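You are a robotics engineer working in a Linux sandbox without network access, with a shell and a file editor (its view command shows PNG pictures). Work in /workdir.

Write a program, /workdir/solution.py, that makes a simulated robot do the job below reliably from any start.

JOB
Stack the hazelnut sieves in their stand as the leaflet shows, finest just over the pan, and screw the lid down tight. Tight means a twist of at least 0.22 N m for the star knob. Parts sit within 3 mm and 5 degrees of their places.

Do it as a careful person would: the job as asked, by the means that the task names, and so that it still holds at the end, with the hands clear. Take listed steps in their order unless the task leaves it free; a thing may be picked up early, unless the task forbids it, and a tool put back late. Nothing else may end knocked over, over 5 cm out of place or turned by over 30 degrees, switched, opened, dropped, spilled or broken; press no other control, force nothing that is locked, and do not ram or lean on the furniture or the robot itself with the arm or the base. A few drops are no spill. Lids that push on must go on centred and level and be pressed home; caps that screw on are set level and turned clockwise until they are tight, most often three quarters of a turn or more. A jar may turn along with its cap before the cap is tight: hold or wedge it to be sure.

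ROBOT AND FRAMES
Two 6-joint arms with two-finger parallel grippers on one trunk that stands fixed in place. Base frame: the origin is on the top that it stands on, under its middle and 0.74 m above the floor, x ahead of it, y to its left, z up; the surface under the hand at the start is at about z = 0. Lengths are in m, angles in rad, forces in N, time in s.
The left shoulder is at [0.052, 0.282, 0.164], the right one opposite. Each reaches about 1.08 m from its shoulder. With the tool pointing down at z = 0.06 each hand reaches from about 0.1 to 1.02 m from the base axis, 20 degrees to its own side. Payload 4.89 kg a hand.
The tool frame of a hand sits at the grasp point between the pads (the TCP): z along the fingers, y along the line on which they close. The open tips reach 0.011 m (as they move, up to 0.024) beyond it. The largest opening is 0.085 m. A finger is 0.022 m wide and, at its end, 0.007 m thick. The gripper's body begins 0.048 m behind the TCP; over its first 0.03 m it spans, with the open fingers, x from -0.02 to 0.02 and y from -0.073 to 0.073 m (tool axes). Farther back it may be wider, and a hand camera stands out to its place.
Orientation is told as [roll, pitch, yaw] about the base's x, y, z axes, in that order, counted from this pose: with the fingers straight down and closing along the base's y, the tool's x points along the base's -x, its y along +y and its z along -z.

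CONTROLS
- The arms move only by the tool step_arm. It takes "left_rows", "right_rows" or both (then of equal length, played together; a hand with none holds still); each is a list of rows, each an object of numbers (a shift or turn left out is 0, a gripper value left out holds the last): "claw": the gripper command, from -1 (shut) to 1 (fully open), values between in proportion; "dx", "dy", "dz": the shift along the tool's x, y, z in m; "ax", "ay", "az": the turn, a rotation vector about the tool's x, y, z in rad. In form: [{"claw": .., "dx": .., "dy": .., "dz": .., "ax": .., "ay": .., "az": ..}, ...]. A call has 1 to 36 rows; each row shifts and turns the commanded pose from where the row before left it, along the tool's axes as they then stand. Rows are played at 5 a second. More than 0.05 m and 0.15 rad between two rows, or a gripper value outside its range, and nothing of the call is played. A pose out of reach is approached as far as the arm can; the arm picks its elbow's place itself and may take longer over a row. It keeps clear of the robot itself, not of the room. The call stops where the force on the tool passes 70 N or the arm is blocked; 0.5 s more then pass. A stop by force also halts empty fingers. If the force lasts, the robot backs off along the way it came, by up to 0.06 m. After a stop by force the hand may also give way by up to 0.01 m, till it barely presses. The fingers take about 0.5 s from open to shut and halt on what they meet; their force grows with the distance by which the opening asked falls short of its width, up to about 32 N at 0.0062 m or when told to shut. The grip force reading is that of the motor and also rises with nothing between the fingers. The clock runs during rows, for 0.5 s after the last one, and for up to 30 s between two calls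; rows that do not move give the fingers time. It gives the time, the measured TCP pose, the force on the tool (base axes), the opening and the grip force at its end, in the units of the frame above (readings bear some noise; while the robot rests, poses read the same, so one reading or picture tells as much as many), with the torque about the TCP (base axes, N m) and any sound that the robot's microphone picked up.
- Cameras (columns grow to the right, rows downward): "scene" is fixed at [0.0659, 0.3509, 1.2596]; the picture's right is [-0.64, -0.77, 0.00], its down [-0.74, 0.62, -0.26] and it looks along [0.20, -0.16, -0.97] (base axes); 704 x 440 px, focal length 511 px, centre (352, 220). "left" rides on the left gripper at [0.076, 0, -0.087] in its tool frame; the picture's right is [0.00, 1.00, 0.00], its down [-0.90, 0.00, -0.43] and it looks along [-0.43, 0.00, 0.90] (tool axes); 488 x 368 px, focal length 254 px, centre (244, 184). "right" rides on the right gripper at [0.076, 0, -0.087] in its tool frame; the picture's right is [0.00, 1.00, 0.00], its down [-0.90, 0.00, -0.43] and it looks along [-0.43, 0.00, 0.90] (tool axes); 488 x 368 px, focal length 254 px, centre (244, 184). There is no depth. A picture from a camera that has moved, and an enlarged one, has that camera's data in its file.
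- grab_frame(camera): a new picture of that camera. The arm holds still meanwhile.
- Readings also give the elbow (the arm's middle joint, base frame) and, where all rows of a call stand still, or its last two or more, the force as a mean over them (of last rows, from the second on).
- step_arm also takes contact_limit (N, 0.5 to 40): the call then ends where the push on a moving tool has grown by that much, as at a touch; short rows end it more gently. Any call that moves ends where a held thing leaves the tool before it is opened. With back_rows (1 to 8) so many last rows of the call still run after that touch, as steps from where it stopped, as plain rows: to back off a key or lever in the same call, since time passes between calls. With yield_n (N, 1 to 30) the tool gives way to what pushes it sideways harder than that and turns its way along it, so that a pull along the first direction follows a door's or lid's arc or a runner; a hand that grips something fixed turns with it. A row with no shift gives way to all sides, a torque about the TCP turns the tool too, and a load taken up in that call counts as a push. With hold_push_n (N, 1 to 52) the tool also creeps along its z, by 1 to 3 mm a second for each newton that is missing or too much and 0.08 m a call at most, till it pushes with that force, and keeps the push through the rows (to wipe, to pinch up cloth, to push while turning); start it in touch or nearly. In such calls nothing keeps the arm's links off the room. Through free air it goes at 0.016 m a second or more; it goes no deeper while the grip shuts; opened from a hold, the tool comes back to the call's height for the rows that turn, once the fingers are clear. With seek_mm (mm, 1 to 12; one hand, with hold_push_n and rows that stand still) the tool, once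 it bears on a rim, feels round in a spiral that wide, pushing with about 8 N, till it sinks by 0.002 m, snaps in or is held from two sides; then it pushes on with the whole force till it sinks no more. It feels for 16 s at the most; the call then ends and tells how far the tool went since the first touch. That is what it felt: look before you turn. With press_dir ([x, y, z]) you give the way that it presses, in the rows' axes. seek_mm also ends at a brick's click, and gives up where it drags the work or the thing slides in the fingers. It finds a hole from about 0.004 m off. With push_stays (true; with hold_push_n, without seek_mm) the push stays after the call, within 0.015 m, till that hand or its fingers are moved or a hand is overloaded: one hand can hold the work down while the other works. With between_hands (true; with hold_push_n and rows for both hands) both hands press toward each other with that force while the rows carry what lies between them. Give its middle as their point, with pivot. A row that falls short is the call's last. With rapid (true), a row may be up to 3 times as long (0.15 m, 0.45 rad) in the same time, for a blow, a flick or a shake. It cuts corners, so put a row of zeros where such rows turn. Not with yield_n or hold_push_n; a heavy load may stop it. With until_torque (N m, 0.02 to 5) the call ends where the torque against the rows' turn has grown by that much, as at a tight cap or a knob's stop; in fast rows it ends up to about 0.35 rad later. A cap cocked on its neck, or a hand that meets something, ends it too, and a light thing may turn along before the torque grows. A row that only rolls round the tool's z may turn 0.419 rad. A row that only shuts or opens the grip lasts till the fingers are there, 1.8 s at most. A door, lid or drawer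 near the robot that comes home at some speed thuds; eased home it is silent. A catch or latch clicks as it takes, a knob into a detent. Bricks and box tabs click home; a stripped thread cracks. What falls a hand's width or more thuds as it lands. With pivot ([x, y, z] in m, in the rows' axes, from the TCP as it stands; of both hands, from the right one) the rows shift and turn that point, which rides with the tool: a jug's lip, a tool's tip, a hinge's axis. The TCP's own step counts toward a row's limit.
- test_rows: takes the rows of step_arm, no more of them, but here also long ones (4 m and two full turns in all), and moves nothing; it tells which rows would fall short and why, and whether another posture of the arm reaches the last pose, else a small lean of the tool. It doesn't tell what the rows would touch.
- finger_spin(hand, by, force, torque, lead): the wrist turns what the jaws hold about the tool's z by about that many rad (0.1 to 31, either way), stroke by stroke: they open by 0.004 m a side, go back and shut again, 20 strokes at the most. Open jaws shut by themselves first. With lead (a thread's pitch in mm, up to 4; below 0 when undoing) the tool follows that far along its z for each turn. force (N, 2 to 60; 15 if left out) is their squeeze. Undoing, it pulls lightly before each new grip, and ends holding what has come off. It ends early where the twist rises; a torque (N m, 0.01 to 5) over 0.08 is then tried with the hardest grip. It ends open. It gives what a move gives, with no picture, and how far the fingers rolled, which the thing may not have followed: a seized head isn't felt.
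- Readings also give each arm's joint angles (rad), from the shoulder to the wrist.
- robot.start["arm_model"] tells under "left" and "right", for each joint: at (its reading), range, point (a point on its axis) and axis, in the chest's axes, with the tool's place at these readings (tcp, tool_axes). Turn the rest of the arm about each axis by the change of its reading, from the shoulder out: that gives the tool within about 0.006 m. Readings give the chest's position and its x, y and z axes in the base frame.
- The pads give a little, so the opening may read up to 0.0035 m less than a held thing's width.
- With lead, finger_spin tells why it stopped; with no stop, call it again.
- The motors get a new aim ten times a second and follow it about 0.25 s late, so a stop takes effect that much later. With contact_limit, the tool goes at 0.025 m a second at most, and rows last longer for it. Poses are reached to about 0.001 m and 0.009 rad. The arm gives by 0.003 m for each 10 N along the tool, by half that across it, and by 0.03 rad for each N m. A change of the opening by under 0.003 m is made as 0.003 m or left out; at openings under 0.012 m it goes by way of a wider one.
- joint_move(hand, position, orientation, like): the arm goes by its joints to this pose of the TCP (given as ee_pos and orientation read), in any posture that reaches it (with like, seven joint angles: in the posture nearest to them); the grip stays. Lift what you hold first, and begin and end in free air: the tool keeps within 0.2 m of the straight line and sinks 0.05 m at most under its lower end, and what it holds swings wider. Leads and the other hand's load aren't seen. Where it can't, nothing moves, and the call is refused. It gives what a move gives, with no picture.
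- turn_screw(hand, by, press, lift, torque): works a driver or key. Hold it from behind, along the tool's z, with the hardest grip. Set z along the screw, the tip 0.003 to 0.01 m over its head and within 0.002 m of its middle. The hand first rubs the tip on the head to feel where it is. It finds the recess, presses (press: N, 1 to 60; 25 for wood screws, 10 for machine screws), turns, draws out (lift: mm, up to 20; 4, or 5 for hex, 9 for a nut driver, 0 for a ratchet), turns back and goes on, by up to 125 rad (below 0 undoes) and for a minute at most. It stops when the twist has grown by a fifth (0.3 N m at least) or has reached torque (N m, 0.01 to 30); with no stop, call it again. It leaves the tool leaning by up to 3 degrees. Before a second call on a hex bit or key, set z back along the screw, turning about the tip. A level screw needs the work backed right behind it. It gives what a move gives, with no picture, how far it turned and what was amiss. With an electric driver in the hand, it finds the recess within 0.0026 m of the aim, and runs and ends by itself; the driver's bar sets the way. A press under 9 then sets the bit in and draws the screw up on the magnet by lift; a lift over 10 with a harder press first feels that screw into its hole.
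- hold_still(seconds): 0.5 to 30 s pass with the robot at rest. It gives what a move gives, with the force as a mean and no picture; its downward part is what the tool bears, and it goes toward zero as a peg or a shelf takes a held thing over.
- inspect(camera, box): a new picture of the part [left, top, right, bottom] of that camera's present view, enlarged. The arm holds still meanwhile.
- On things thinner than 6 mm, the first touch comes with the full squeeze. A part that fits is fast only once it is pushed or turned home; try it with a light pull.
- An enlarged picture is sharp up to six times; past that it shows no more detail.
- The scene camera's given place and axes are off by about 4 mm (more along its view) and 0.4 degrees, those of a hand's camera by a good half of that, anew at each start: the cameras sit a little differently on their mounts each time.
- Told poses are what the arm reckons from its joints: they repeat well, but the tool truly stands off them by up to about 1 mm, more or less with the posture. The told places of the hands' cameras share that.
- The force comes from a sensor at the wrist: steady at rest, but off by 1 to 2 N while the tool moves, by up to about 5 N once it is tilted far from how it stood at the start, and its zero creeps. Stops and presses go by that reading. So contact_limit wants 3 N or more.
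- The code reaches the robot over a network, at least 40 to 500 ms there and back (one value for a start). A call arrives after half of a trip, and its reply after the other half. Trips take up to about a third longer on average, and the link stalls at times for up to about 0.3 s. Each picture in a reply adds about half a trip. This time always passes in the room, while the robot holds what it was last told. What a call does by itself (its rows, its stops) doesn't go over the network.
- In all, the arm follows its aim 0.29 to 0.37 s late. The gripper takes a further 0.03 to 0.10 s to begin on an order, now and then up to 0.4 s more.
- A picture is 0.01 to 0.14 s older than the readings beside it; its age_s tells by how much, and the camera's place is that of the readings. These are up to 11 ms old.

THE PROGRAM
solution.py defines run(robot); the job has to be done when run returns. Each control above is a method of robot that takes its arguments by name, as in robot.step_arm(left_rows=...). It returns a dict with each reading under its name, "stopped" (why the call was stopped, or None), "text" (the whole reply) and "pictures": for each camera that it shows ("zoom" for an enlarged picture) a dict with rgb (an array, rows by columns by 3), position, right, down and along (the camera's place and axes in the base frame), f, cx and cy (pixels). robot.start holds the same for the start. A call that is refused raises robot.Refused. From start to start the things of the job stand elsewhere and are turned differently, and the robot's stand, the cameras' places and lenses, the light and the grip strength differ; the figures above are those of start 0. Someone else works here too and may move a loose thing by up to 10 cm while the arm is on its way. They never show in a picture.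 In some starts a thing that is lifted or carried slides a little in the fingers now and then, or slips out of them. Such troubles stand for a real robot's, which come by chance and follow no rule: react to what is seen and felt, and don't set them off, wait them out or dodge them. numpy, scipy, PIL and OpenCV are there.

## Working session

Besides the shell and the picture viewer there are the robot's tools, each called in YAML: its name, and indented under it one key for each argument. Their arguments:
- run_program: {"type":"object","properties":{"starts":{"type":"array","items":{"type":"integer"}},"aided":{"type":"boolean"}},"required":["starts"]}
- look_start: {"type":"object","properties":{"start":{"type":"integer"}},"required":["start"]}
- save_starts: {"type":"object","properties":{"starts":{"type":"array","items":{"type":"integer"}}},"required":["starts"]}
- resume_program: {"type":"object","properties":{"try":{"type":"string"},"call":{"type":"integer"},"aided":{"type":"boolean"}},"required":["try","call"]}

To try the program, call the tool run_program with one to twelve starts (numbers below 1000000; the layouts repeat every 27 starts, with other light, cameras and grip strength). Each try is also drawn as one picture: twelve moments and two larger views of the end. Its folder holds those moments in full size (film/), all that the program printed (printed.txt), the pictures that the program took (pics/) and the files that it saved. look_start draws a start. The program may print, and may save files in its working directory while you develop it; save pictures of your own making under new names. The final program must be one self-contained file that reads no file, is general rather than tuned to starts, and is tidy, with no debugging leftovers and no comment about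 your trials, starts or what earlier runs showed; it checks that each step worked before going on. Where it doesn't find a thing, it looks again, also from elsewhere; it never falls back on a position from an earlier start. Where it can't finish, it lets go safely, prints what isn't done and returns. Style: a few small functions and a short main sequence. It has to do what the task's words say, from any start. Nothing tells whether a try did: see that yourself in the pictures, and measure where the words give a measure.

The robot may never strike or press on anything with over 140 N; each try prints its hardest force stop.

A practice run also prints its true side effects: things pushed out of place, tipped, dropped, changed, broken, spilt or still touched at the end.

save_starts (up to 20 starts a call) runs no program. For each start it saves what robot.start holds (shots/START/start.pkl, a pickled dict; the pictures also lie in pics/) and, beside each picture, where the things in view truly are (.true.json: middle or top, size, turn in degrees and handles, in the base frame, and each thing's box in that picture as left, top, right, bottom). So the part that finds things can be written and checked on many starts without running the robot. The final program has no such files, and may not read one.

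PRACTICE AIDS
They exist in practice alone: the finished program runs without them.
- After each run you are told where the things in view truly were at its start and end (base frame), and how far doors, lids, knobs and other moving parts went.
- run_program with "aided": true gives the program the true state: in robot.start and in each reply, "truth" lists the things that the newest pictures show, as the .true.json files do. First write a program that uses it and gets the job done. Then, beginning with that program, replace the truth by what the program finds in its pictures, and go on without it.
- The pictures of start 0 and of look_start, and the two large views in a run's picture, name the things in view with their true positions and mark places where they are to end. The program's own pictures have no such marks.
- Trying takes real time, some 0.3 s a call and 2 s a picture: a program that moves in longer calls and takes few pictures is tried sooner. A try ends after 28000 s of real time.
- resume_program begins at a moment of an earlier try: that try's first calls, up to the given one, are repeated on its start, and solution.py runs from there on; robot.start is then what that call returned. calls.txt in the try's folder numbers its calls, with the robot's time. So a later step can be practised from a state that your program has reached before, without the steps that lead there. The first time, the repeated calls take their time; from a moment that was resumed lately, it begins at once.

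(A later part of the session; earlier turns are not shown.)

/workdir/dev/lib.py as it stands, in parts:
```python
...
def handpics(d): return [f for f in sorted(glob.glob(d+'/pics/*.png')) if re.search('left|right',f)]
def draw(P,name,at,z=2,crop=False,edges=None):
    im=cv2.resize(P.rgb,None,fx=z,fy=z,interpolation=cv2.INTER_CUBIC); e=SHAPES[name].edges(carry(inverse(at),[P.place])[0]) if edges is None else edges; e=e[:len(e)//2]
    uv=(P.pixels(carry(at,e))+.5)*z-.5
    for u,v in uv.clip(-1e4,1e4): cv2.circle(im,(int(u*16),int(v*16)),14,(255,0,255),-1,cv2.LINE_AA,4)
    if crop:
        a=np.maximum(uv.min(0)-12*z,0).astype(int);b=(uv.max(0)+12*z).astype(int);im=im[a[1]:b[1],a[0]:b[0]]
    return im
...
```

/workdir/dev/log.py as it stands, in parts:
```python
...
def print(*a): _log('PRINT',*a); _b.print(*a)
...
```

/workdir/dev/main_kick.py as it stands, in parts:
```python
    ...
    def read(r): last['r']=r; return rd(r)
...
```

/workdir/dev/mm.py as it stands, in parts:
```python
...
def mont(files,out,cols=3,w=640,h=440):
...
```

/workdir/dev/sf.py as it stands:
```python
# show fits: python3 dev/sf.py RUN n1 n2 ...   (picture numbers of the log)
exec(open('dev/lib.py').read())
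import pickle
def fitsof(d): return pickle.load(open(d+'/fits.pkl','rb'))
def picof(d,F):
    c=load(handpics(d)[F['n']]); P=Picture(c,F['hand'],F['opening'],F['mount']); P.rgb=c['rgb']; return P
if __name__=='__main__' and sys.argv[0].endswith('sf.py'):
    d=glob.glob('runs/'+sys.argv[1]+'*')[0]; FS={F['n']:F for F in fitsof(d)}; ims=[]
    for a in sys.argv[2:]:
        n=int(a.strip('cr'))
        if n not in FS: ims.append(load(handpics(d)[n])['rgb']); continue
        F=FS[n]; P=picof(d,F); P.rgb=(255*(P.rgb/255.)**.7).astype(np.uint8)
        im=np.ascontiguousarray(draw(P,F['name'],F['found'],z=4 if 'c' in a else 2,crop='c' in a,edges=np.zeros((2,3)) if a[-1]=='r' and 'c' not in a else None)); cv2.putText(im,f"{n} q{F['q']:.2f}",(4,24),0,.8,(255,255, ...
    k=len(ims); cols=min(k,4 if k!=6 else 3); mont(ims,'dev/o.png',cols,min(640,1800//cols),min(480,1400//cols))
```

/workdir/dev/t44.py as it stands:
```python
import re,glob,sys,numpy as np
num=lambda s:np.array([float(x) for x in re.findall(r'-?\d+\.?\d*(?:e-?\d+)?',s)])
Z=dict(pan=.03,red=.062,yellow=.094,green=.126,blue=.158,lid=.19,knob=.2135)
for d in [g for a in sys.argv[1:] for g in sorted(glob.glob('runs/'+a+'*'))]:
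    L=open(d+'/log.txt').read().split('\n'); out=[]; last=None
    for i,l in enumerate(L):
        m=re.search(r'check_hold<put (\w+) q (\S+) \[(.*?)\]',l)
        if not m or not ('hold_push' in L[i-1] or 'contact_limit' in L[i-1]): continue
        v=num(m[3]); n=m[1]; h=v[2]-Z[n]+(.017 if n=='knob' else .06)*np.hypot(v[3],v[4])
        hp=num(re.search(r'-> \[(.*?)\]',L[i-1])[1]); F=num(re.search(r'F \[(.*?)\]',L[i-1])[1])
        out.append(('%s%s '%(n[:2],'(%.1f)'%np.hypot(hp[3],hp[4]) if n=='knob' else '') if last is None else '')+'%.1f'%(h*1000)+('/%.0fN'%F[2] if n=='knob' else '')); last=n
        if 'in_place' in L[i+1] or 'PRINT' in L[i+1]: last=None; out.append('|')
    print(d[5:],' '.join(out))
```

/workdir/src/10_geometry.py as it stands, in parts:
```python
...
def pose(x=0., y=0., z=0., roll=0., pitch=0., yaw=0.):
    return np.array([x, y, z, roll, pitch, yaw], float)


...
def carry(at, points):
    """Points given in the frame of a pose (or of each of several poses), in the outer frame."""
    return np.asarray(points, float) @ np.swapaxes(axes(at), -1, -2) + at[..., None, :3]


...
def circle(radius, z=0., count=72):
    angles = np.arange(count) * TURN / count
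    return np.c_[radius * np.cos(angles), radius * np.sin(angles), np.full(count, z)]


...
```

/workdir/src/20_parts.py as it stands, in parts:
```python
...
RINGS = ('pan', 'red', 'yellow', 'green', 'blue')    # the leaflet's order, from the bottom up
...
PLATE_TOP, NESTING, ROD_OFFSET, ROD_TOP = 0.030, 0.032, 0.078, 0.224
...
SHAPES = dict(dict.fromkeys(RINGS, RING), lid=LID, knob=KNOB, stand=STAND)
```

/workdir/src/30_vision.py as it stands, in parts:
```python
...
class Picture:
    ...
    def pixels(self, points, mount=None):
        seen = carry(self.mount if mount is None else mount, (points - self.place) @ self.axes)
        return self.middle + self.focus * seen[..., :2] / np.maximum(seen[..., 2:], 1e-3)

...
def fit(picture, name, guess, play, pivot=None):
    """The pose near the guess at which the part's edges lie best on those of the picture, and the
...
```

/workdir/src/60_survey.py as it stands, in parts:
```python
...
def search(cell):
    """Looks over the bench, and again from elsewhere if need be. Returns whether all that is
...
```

```bash
cd /workdir; cat src/*.py > solution.py; python3 dev/t44.py 045 | cut -c1-260; grep -n "passed" runs/045_start124/log.txt runs/045_start29/log.txt | cut -c1-260; sed -n 1,75p runs/045_start34/log.txt | cut -c1-200
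```

```text
045_start124 pa -0.8 -0.3 0.0 -0.3 -1.8 -0.2 -0.0 -0.8 -0.1 0.1 -0.5/1N 1.7/1N
045_start140 pa 0.4 -0.3 -1.7 -0.4 6.7 -1.4 -0.9 -0.2 0.3/0N 0.4/0N
045_start27 pa -1.0 0.1 0.5 -0.2 -0.8 1.3 0.2 0.6/1N 0.9/0N
045_start28 pa -1.1 0.2 -0.2 0.0 0.3
045_start29 pa -0.9 -0.4 -1.8
045_start30 pa -0.5 -1.1 0.2
045_start31 pa -0.2 -0.1
045_start32 pa -1.0 -0.1 -0.2 -0.3 -0.1 -0.6 -0.2 0.2/0N 0.4/0N
045_start33 pa 0.3 -0.1 0.0 1.2 -0.5 0.1 -0.5 -0.0 0.7 0.2 -0.1/0N -0.8/0N
045_start34 pa -2.6 14.9 -13.6 | pa 1.6 -1.2 34.3 35.0 | re -1.3 -0.6 -0.3 -0.9 0.1 -0.5/0N -0.4/1N
045_start35 pa -1.2 -0.0 0.2 -1.2 -0.4
045_start36 pa -1.1 -0.2 1.0 -0.8 -0.6 -2.3 -0.3 0.5 0.1/0N -0.1/0N
runs/045_start124/log.txt:65: 313.4     right {} -> [ 0.241  -0.0808  0.1897  0.175   0.359   1.709 ] op 0.0148 F [-2.   0.4 -1.1] stopped in row 1 (right hand): the force on the tool passed   
runs/045_start29/log.txt:50: 215.5     left {} -> [ 0.2935 -0.0021  0.1395 -0.042   0.011   0.88  ] op 0.0029 F [-0.3  0.6 -1.1] stopped in row 1 (left hand): the force on the tool passed i  
  13.7 parts True {'red': [[0.596, -0.038, 0.0]], 'yellow': [[0.336, 0.35, 0.0]], 'green': [[0.188, -0.23, 0.0]], 'blue': [[0.188, 0.002, 0.0]], 'lid': [[0.464, 0.182, -0.262]], 'pan': [[0.448, -0.358
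  42.3 calib left [-0.0002 -0.0008 -0.0009 -0.003  -0.0005 -0.0019] [ 0.3796 -0.0295 -0.0009]
  75.8 calib right [-0.0026 -0.0001  0.0037 -0.0016 -0.001   0.0002] [ 0.3789 -0.0299 -0.0003]
  84.3 approach right [ 0.448  -0.2995  0.036   0.      0.      0.    ]
  84.3   fit#14 identify<identify pan q 0.78 [ 0.4454 -0.3531  0.      0.      0.      0.    ] d [-2.6  4.9  0.   0.   0.   0. ] op 0.0304
  84.3   fit#14 identify<identify pan q 0.78 [ 0.4454 -0.3531  0.      0.      0.      0.    ] d [-2.6  4.9  0.   0.   0.   0. ] op 0.0304
  84.3 identified pan [ 0.4454 -0.3531  0.      0.      0.      0.    ] tilt 0.00 0.3 s
  87.6 approach right [ 0.4454 -0.2946  0.036   0.      0.     -0.    ]
  91.2     right {'contact_limit': 8} -> [ 0.4456 -0.2945  0.0359 -0.002   0.002  -0.002 ] op 0.0304 F [0.3 0.4 0.2]   
  91.2   fit#15 take<fetch pan q 0.63 [ 0.4452 -0.3531  0.      0.      0.      0.    ] d [-0.2  0.   0.   0.   0.   0. ] op 0.0304
  92.9   fit#16 check_hold<take pan q 0.72 [ 0.4469 -0.3531 -0.0018 -0.0002 -0.0053 -0.    ] d [ 1.5  0.1 -1.8 -0.2 -5.3 -0. ] op 0.0036
  95.0   fit#17 check_hold<fetch pan q 0.80 [ 0.4463 -0.3529  0.068   0.0009  0.0027  0.002 ] d [ 1.  -0.  -0.3 -0.1 -0.3 -0. ] op 0.0036
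  99.9 approach right [ 0.322  -0.0156  0.0663  0.0041 -0.0047  1.3057]
  99.9   fit#18 check_hold<put pan q 0.74 [ 0.3778 -0.0301  0.262  -0.001   0.0014  1.308 ] d [ 0.4  1.6 -0.8 -0.   1.4  0. ] op 0.0036
 102.4   fit#19 check_hold<put pan q 0.86 [ 0.3786 -0.0303  0.0636 -0.0008  0.0016  1.307 ] d [ 0.3  1.6 -0.4  0.2  1.6  0. ] op 0.0036
 106.3     right {'contact_limit': 4} -> [ 0.3219 -0.0161  0.0783  0.003  -0.005   1.304 ] op 0.0036 F [-0.2  0.3 -1.1]   
 108.7     right {'contact_limit': 3} -> [ 0.3218 -0.0164  0.073   0.003  -0.005   1.304 ] op 0.0036 F [ 0.1  0.7 -1.5] stopped in row 9 (right hand): the force on the tool changed  
 112.3     right {'hold_push_n': 6, 'press_dir': [0.0, -0.0, 1.0], 'yield_n': 1.5} -> [ 0.3233 -0.0161  0.0658  0.     -0.005   1.307 ] op 0.0036 F [-0.9 -0.3  5.4]   
 112.3   fit#20 check_hold<put pan q 0.75 [ 0.3805 -0.0297  0.027  -0.0056 -0.0045  1.31  ] d [ 0.5  1.6 -1.3 -1.6 -4.5  0. ] op 0.0036
 116.1   fit#21 near_seat<do_step pan q 0.81 [ 0.3791 -0.0298  0.0288 -0.0009 -0.0001 -0.0003] d [ 0.3  0.1 -1.2 -0.9 -0.1  0. ] op 0.0300
 122.3 approach right [0.5546 0.0034 0.036  0.     0.     0.7854]
 122.3   fit#22 identify<identify red q 0.82 [ 0.5969 -0.0386  0.      0.      0.      0.    ] d [ 0.9 -0.6  0.   0.   0.   0. ] op 0.0300
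 122.3 identified red [ 0.5969 -0.0386  0.      0.      0.      0.    ] tilt 0.00 0.2 s
 125.6 approach right [0.5556 0.0027 0.036  0.     0.     0.7854]
 129.2     right {'contact_limit': 8} -> [ 0.555   0.0035  0.0357 -0.003  -0.002   0.782 ] op 0.0300 F [0.1 0.2 0.5]   
 129.2   fit#23 take<fetch red q 0.73 [ 0.5969 -0.0384  0.      0.      0.      0.    ] d [0.  0.2 0.  0.  0.  0. ] op 0.0300
 130.7   fit#24 check_hold<take red q 0.69 [ 0.5965 -0.0379 -0.0013  0.0026 -0.0042  0.    ] d [-0.4  0.7 -1.3  2.6 -4.2  0. ] op 0.0050
 132.6   fit#25 check_hold<fetch red q 0.71 [ 0.5966 -0.0379  0.0682  0.0091 -0.0064 -0.    ] d [-0.1  1.  -0.5  8.4 -8.5 -0. ] op 0.0050
 136.7 approach right [ 0.3221 -0.0149  0.0981 -0.002   0.01    1.3052]
 136.7   fit#26 check_hold<put red q 0.79 [ 0.3776 -0.03    0.2616 -0.0012  0.0041  0.52  ] d [-0.7  0.7 -0.4  5.1 -5.1  0. ] op 0.0050
 138.9   fit#27 check_hold<put red q 0.78 [ 0.3784 -0.0294  0.0955  0.0003 -0.0019  0.528 ] d [-0.7  0.9 -0.1  1.  -1.1  0. ] op 0.0050
 142.9     right {'contact_limit': 4} -> [ 0.322  -0.0157  0.1092  0.      0.      1.302 ] op 0.0050 F [ 0.3  0.2 -1.4]   
 145.9     right {'contact_limit': 3} -> [ 0.3237 -0.0149  0.1058 -0.032  -0.001   1.297 ] op 0.0050 F [-0.8 -1.6  7.8] stopped in row 12 (right hand): the force on the tool change  
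 145.9   fit#28 check_hold<put red q 0.80 [ 0.3822 -0.0305  0.0729 -0.0489 -0.0445  0.5161] d [  0.2   0.7   2.2 -26.9 -24.    0.9] op 0.0050
 147.6   fit#29 check_hold<put red q 0.73 [ 0.3772 -0.0291  0.0885  0.0394  0.0385  0.5329] d [ 0.3  1.5  0.6 -6.7 -7.3 -0.3] op 0.0043
 151.7     right {'contact_limit': 4} -> [ 0.3207 -0.0161  0.1071  0.019   0.      1.307 ] op 0.0043 F [-0.2 -0.1 -0.7]   
 156.9     right {'contact_limit': 3} -> [ 0.3198 -0.0162  0.0852  0.018   0.002   1.304 ] op 0.0043 F [-0.1  0.2 -0.7]   
 156.9   fit#30 check_hold<put red q 0.77 [ 0.3766 -0.0304  0.0476  0.006   0.0117  0.5221] d [ 0.1  1.3  0.4 -5.4 -5.3 -0. ] op 0.0043
 156.9 PRINT Trouble at step 2: it does not go down on its seat.
 166.9     right {'contact_limit': 20} -> [ 0.3195 -0.0165  0.265   0.018   0.002   1.304 ] op 0.0043 F [-0.1 -0.2 -1.9]   
 169.1     right {'contact_limit': 20} -> [ 0.3196 -0.0164  0.2999  0.028  -0.003   1.304 ] op 0.0043 F [-0.3  0.2 -1.7]   
 175.1 approach right [ 0.4307 -0.2828  0.0321  0.      0.      0.    ]
 179.8     right {'contact_limit': 4} -> [ 0.4306 -0.2823  0.043   0.005   0.003  -0.002 ] op 0.0043 F [ 0.   0.3 -1.2]   
 183.1     right {'contact_limit': 3} -> [ 0.4306 -0.2818  0.034   0.004  -0.002  -0.004 ] op 0.0043 F [ 0.2  0.1 -0.5] stopped in row 13 (right hand): the force on the tool change  
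 192.0 approach right [ 0.4374 -0.03    0.108   0.      0.      1.5705]
 192.0   fit#31 near_seat<take_stock red q 0.27 [ 0.3794 -0.0337  0.054  -0.0002 -0.0001 -0.0003] d [ 0.6 -3.8 -8.  -0.2 -0.1  0. ] op 0.0300
 192.0   fit#31 near_seat<take_stock red q 0.44 [ 0.3881 -0.0358  0.0576 -0.0513 -0.0175 -0.0003] d [  9.3  -5.9 -11.4 -51.3 -17.5   0. ] op 0.0300
 196.3 approach right [ 0.4354 -0.0148  0.108   0.      0.      1.8323]
 196.3   fit#32 near_seat<take_stock pan q 0.48 [ 0.3817 -0.0323  0.0299 -0.0001 -0.     -0.0003] d [ 2.9 -2.3 -0.1 -0.1 -0.   0. ] op 0.0300
 196.3   fit#32 near_seat<take_stock pan q 0.52 [ 0.3831 -0.0326  0.0358  0.0088  0.0107 -0.0003] d [ 4.2 -2.7 -1.2  8.8 10.7 -0. ] op 0.0300
 212.7 parts True {'red': [[0.428, -0.334, 0.0]], 'yellow': [[0.336, 0.354, 0.0]], 'green': [[0.188, -0.23, 0.0]], 'blue': [[0.188, 0.002, 0.0]], 'lid': [[0.464, 0.178, -0.262]], 'pan': [[0.492, -0.06
 222.0 approach right [ 0.5071 -0.1225  0.036   0.      0.      0.2618]
 222.0   fit#37 identify<identify pan q 0.28 [ 0.4854 -0.069   0.      0.      0.      0.    ] d [-6.6 -3.   0.   0.   0.   0. ] op 0.0304
 222.0   fit#37 identify<identify pan q 0.28 [ 0.4855 -0.069   0.      0.      0.      0.    ] d [-6.5 -3.   0.   0.   0.   0. ] op 0.0304
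 222.0   fit#37 identify<identify pan q 0.66 [ 0.4815 -0.0627  0.0164  0.063   0.35    0.    ] d [-10.5   3.3   6.4  63.  350.    0. ] op 0.0304
 222.0 identified pan [ 0.4815 -0.0627  0.0164  0.063   0.35    0.    ] tilt 0.36 0.9 s
 228.0 approach right [ 0.5049 -0.0075  0.0514  0.      0.4    -0.182 ]
 231.6     right {'contact_limit': 8} -> [ 0.5045 -0.008   0.0505 -0.002   0.398  -0.178 ] op 0.0304 F [-0.4  0.7 -0.4]   
 231.6   fit#38 take<fetch pan q 0.48 [ 0.4801 -0.0638  0.0164  0.063   0.35    0.    ] d [-1.4 -1.1  0.   0.   0.   0. ] op 0.0304
 233.1   fit#39 check_hold<take pan q 0.68 [ 0.482  -0.063   0.0196  0.0575  0.3786  0.0018] d [ 0.5 -0.4  3.3 -5.5 28.7  1.8] op 0.0050
 235.0   fit#40 check_hold<fetch pan q 0.69 [ 0.4819 -0.0625  0.0879  0.0739  0.3715  0.0032] d [ 0.8 -0.2 -1.   3.8 20.7  1.5] op 0.0050
 240.2 approach right [ 0.4363 -0.0381  0.0679 -0.0054  0.0196 -1.74  ]
 240.2   fit#41 check_hold<put pan q 0.72 [ 0.3789 -0.0285  0.267   0.0015  0.0051 -1.5682] d [-0.1  0.2 -0.6  4.5 26.6 -0.2] op 0.0050
 242.7   fit#42 check_hold<put pan q 0.73 [ 0.3789 -0.031   0.0674  0.0099 -0.0145 -1.5681] d [-0.3 -0.6 -0.9 12.8  7.  -0.1] op 0.0050
 246.7     right {'contact_limit': 4} -> [ 0.4375 -0.039   0.0789 -0.017   0.03   -1.745 ] op 0.0050 F [-0.2  0.4 -1.1]   
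 250.2     right {'contact_limit': 3} -> [ 0.4374 -0.0387  0.0682 -0.019   0.031  -1.744 ] op 0.0050 F [-0.2  0.  -1.3] stopped in row 14 (right hand): the force on the tool change  
 253.8     right {'hold_push_n': 6, 'press_dir': [-0.03, 0.02, 1.0], 'yield_n': 1.5} -> [ 0.4375 -0.0395  0.0637 -0.026   0.021  -1.731 ] op 0.0050 F [0.7 0.3 3.3]   
 253.8   fit#43 check_hold<put pan q 0.66 [ 0.3794 -0.0301  0.0303 -0.0191  0.0086 -1.5618] d [-0.   0.5 -0.5  4.2 24.6 -0.7] op 0.0050
 257.8   fit#44 near_seat<do_step pan q 0.81 [ 0.3792 -0.0307  0.029   0.0019 -0.0089 -0.0003] d [ 0.4 -0.7 -1.   1.9 -8.9 -0. ] op 0.0300
 265.7 approach right [ 0.428  -0.2755  0.036   0.      0.      0.    ]
 265.7   fit#45 identify<identify red q 0.87 [ 0.431  -0.3395  0.      0.      0.      0.    ] d [ 3.  -5.5  0.   0.   0.   0. ] op 0.0300
 265.7 identified red [ 0.431  -0.3395  0.      0.      0.      0.    ] tilt 0.00 0.2 s
 268.9 approach right [ 0.431 -0.281  0.036  0.     0.    -0.   ]
 272.4     right {'contact_limit': 8} -> [ 0.4294 -0.2809  0.0355 -0.002   0.     -0.002 ] op 0.0300 F [0.  0.2 0.6]   
 272.4   fit#46 take<fetch red q 0.63 [ 0.4307 -0.3395  0.      0.      0.      0.    ] d [-0.3  0.1  0.   0.   0.   0. ] op 0.0300
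```

```bash
cd /workdir; cat > dev/t49.py <<'E'
exec(open('dev/sf.py').read().split("if __name__")[0])
num=lambda s:np.array([float(x) for x in re.findall(r'-?\d+\.?\d*(?:e-?\d+)?',s)])
ORD=RINGS+('lid',); ims=[]
def mask(P,name,at):
    pts=np.r_[SHAPES[name].points, circle(.0615,.008),circle(.0555,0.)] if name!='lid' else np.r_[circle(.0615,.0105),circle(.0615,.008),circle(.0555,0.)]
    cv2.fillConvexPoly(P.free,cv2.convexHull(P.pixels(carry(at,pts)).round().astype(np.int32)),0)
for d in [g for a in sys.argv[1:] for g in sorted(glob.glob('runs/'+a+'*'))]:
    L=open(d+'/log.txt').read().split('\n'); st={l.split()[2]:num(l.split(']')[1]) for l in L if ' calib ' in l}
    FS={F['n']:F for F in fitsof(d)}; seen=set(); bias=0
    for n,F in sorted(FS.items()):
        name=F['name']
        if F['who'].startswith('check_hold<take'): bias=F['found'][2]-F['guess'][2]
        if not F['who'].startswith('check_hold<put') or name=='knob' or name in seen: continue
        k=ORD.index(name); z=PLATE_TOP+k*NESTING
        if abs(F['found'][2]-z-.035)>.006: continue
        seen.add(name); arm='left' if 'left' in handpics(d)[n] else 'right'; s=st[arm]; P=picof(d,F); mask(P,name,F['found'])
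        sup='stand' if k==0 else ORD[k-1]; g=pose(s[0],s[1],bias+(0 if k==0 else z-NESTING),yaw=s[2])
        f,q=fit(P,sup,g,pose(.004,.004)); f2,q2=fit(P,sup,g,pose(.004,.004,.004))
        i=next(j for j,l in enumerate(L) if 'fit#%d '%n in l); nxt=[l for l in L[i+1:i+5] if '->' in l]; hp=[num(re.search(r'-> \[(.*?)\]',l)[1])[:3] for l in nxt]
        T=np.round(s[:2],2)
        print(d[5:],'%-6s %-5s'%(name,arm),'yaw %5.2f'%F['hand'][5],'aim-true',np.round((s[:2]-T)*1000,1),'sup-aim',np.round((f-g)[:2]*1000,1),'q %.2f'%q,'| zfree',np.round((f2-g)[:3]*1000,1),'%.2f'%q2,'bias %.1f'%(bias*1000),('push %s'%np.round((hp[2]-hp[1])*1000,1)) if k==0 and len(hp)>2 else '')
        if len(ims)<6:
            P.rgb=(P.rgb*(.5+.5*P.free[...,None])).astype(np.uint8); ims.append(draw(P,sup,f))
mont(ims,'dev/o.png',3,600,452)
E
python3 dev/t49.py 045_start34 045_start3[0-36] 045_start2 045_start1
```

```text
045_start34 pan    right yaw  1.30 aim-true [-1.1  0.1] sup-aim [ 1.1 -0. ] q 0.80 | zfree [ 1.1 -0.   0. ] 0.80 bias -1.8 push [ 1.5  0.3 -7.2]
045_start34 red    right yaw  1.31 aim-true [-1.1  0.1] sup-aim [ 0.2 -0.2] q 0.55 | zfree [ 0.2 -0.2  0. ] 0.53 bias -1.3 
045_start34 yellow left  yaw -1.31 aim-true [-0.4  0.5] sup-aim [-4.   2.9] q 0.68 | zfree [-4.   3.1 -0. ] 0.67 bias -0.6 
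045_start34 green  right yaw  1.57 aim-true [-1.1  0.1] sup-aim [-2.3 -3.7] q 0.49 | zfree [-2.4 -3.7  0. ] 0.48 bias -1.0 
045_start34 blue   right yaw  0.79 aim-true [-1.1  0.1] sup-aim [-0.  0.] q 0.37 | zfree [ 0. -0.  0.] 0.37 bias -1.2 
045_start34 lid    left  yaw -0.01 aim-true [-0.4  0.5] sup-aim [0. 0.] q 0.00 | zfree [ 0. -0. -0.] 0.00 bias -0.1 
045_start30 pan    right yaw  1.32 aim-true [-1.1  0.3] sup-aim [-0.3  0. ] q 0.75 | zfree [-0.3  0.1  0. ] 0.76 bias -0.3 push [ 0.4 -0.1 -4.9]
045_start30 red    left  yaw  1.31 aim-true [-1.4  1. ] sup-aim [0. 0.] q 0.00 | zfree [ 0. -0. -0.] 0.00 bias -0.2 
045_start31 pan    right yaw  1.31 aim-true [-0.5 -0.3] sup-aim [-0.1 -0. ] q 0.69 | zfree [-0.1 -0.  -0. ] 0.69 bias -0.2 push [0.3 0.3 0. ]
045_start31 red    left  yaw  1.58 aim-true [-0.9  0.1] sup-aim [-0.2  0.1] q 0.19 | zfree [-0.   0.5 -0. ] 0.20 bias -0.6 
045_start32 pan    right yaw  1.31 aim-true [-1.1 -0.1] sup-aim [0.5 0.6] q 0.77 | zfree [0.5 0.6 0. ] 0.77 bias -1.1 push [ 0.4 -0.3 -6.4]
045_start32 red    right yaw  1.57 aim-true [-1.1 -0.1] sup-aim [-0.   0.2] q 0.53 | zfree [ 0.   0.2 -0. ] 0.53 bias -0.7 
045_start32 yellow left  yaw -1.31 aim-true [-1.3  1.1] sup-aim [ 0.3 -0. ] q 0.45 | zfree [ 0.4 -0.  -0. ] 0.45 bias -0.2 
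045_start32 green  left  yaw -1.57 aim-true [-1.3  1.1] sup-aim [-0.  -0.6] q 0.43 | zfree [-0.  -0.6  0. ] 0.43 bias -0.5 
045_start32 blue   left  yaw -0.78 aim-true [-1.3  1.1] sup-aim [ 0.8 -0. ] q 0.41 | zfree [ 0.8 -0.  -0. ] 0.41 bias -1.0 
045_start32 lid    left  yaw  0.00 aim-true [-1.3  1.1] sup-aim [0. 0.] q 0.00 | zfree [ 0. -0. -0.] 0.00 bias -0.3 
045_start33 pan    right yaw  1.31 aim-true [1. 0.] sup-aim [-0.  1.] q 0.73 | zfree [0. 1. 0.] 0.73 bias -0.6 push [ 0.1  0.  -0.4]
045_start33 red    right yaw  1.31 aim-true [1. 0.] sup-aim [ 0.2 -0.1] q 0.51 | zfree [ 0.2 -0.1  0. ] 0.51 bias -0.0 
045_start33 yellow left  yaw -1.31 aim-true [ 0.5 -0.4] sup-aim [ 0.  -0.3] q 0.53 | zfree [ 0.  -0.3  0. ] 0.52 bias -0.6 
045_start33 green  left  yaw  1.04 aim-true [ 0.5 -0.4] sup-aim [ 0.9 -0. ] q 0.39 | zfree [ 0.9 -0.   0. ] 0.39 bias -0.1 
045_start33 blue   left  yaw -0.79 aim-true [ 0.5 -0.4] sup-aim [-0.   0.3] q 0.45 | zfree [0.  0.2 0. ] 0.44 bias -0.7 
045_start33 lid    left  yaw -0.01 aim-true [ 0.5 -0.4] sup-aim [0. 0.] q 0.00 | zfree [ 0. -0. -0.] 0.00 bias -0.2 
045_start36 pan    right yaw  1.30 aim-true [-1.8 -0.2] sup-aim [0.4 0.3] q 0.77 | zfree [ 0.4  0.2 -0. ] 0.77 bias -1.3 push [ 0.9  0.6 -6.1]
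045_start36 red    right yaw  1.56 aim-true [-1.8 -0.2] sup-aim [-0.5  0.6] q 0.41 | zfree [-0.5  0.4  0. ] 0.41 bias -0.4 
045_start36 yellow left  yaw -1.57 aim-true [-1.2  0.5] sup-aim [-2.9 -0. ] q 0.44 | zfree [-2.9  0.  -0. ] 0.44 bias 0.7 
045_start36 green  right yaw  1.57 aim-true [-1.8 -0.2] sup-aim [0.  0.5] q 0.43 | zfree [-0.   0.4  0. ] 0.45 bias -1.0 
045_start36 blue   right yaw  0.78 aim-true [-1.8 -0.2] sup-aim [-0.1 -0.1] q 0.45 | zfree [-0.1 -0.1  0. ] 0.44 bias -0.4 
045_start36 lid    left  yaw -0.01 aim-true [-1.2  0.5] sup-aim [0. 0.] q 0.00 | zfree [ 0. -0. -0.] 0.00 bias -0.0 
045_start27 pan    right yaw  1.31 aim-true [-0.3  0.4] sup-aim [0.  0.2] q 0.68 | zfree [0.  0.2 0. ] 0.68 bias -0.6 push [ 0.   0.1 -0.3]
045_start27 red    right yaw  1.31 aim-true [-0.3  0.4] sup-aim [-0.  -0.3] q 0.51 | zfree [-0.1 -0.3 -0. ] 0.52 bias -0.3 
045_start27 yellow left  yaw -1.05 aim-true [0.1 1.5] sup-aim [ 0.5 -0. ] q 0.43 | zfree [ 0.5  0.  -0. ] 0.42 bias -0.2 
045_start27 green  right yaw  1.57 aim-true [-0.3  0.4] sup-aim [ 0. -1.] q 0.43 | zfree [ 0. -1.  0.] 0.44 bias -0.1 
045_start27 blue   left  yaw -0.78 aim-true [0.1 1.5] sup-aim [0.  3.4] q 0.11 | zfree [ 0.   3.4 -0. ] 0.11 bias 0.7 
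045_start27 lid    left  yaw -0.00 aim-true [0.1 1.5] sup-aim [0. 0.] q 0.00 | zfree [ 0. -0. -0.] 0.00 bias 0.1 
045_start28 pan    right yaw  1.30 aim-true [0.3 0.1] sup-aim [-0.   0.7] q 0.77 | zfree [-0.   0.7 -0. ] 0.77 bias -0.5 push [ 0.1  0.1 -0.3]
045_start28 red    right yaw  1.30 aim-true [0.3 0.1] sup-aim [-0.   0.4] q 0.54 | zfree [-0.   0.4  0. ] 0.54 bias -0.0 
045_start28 yellow left  yaw -1.31 aim-true [0.2 0.6] sup-aim [ 0.2 -0.1] q 0.49 | zfree [ 0.2 -0.1  0. ] 0.49 bias -0.8 
045_start28 green  left  yaw -1.57 aim-true [0.2 0.6] sup-aim [-0.9 -0. ] q 0.51 | zfree [-1.  0.  0.] 0.51 bias -0.6 
045_start28 blue   left  yaw -2.09 aim-true [0.2 0.6] sup-aim [ 0.  -0.2] q 0.53 | zfree [ 0.  -0.2  0. ] 0.53 bias -0.1 
045_start29 pan    right yaw  1.31 aim-true [-1.3  1.3] sup-aim [0.  0.6] q 0.74 | zfree [-0.   0.7  0.1] 0.73 bias -0.8 push [ 0.5 -0.3 -6.2]
045_start29 red    right yaw  1.05 aim-true [-1.3  1.3] sup-aim [0. 0.] q 0.31 | zfree [ 0.  0. -0.] 0.31 bias -0.7 
045_start29 yellow left  yaw  1.04 aim-true [-0.3  1.4] sup-aim [0. 0.] q 0.04 | zfree [ 0. -0.  0.] 0.04 bias -1.0 
045_start124 pan    right yaw  1.31 aim-true [ 0.7 -0.4] sup-aim [-0.7 -0. ] q 0.77 | zfree [-0.7 -0.   0. ] 0.77 bias -0.3 push [0. 0. 0.]
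045_start124 red    right yaw  1.31 aim-true [ 0.7 -0.4] sup-aim [ 0.1 -0.8] q 0.48 | zfree [ 0.1 -0.7  0. ] 0.48 bias -0.0 
045_start124 yellow left  yaw -1.30 aim-true [ 0.2 -0.6] sup-aim [ 0. -0.] q 0.49 | zfree [ 0. -0. -0.] 0.49 bias -0.1 
045_start124 green  right yaw  1.58 aim-true [ 0.7 -0.4] sup-aim [-4.  -0.9] q 0.18 | zfree [-4.  -0.9 -0. ] 0.19 bias -0.6 
045_start124 blue   left  yaw -0.79 aim-true [ 0.2 -0.6] sup-aim [-0.   3.8] q 0.49 | zfree [-0.   3.8 -0. ] 0.51 bias -0.0 
045_start124 lid    left  yaw  0.00 aim-true [ 0.2 -0.6] sup-aim [0. 0.] q 0.00 | zfree [ 0. -0. -0.] 0.00 bias 0.1 
045_start140 pan    right yaw  1.31 aim-true [-0.8  0. ] sup-aim [ 0.4 -0. ] q 0.79 | zfree [ 0.4 -0.   0. ] 0.80 bias 0.2 push [-0.1  0.   0. ]
045_start140 red    right yaw  1.57 aim-true [-0.8  0. ] sup-aim [-0.2  0.1] q 0.50 | zfree [-0.2  0.1  0. ] 0.50 bias -0.3 
045_start140 yellow left  yaw -1.31 aim-true [-1.4  0.5] sup-aim [0.3 0. ] q 0.42 | zfree [ 0.3 -0.  -0. ] 0.42 bias -0.9 
045_start140 green  left  yaw -1.57 aim-true [-1.4  0.5] sup-aim [-0.1 -0. ] q 0.43 | zfree [-0.  0.  0.] 0.45 bias -0.6 
045_start140 blue   left  yaw -0.78 aim-true [-1.4  0.5] sup-aim [0.7 0. ] q 0.38 | zfree [ 0.8  0.  -0. ] 0.38 bias -1.3 
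045_start140 lid    left  yaw  0.01 aim-true [-1.4  0.5] sup-aim [0. 0.] q 0.00 | zfree [ 0. -0. -0.] 0.00 bias -0.2 
```

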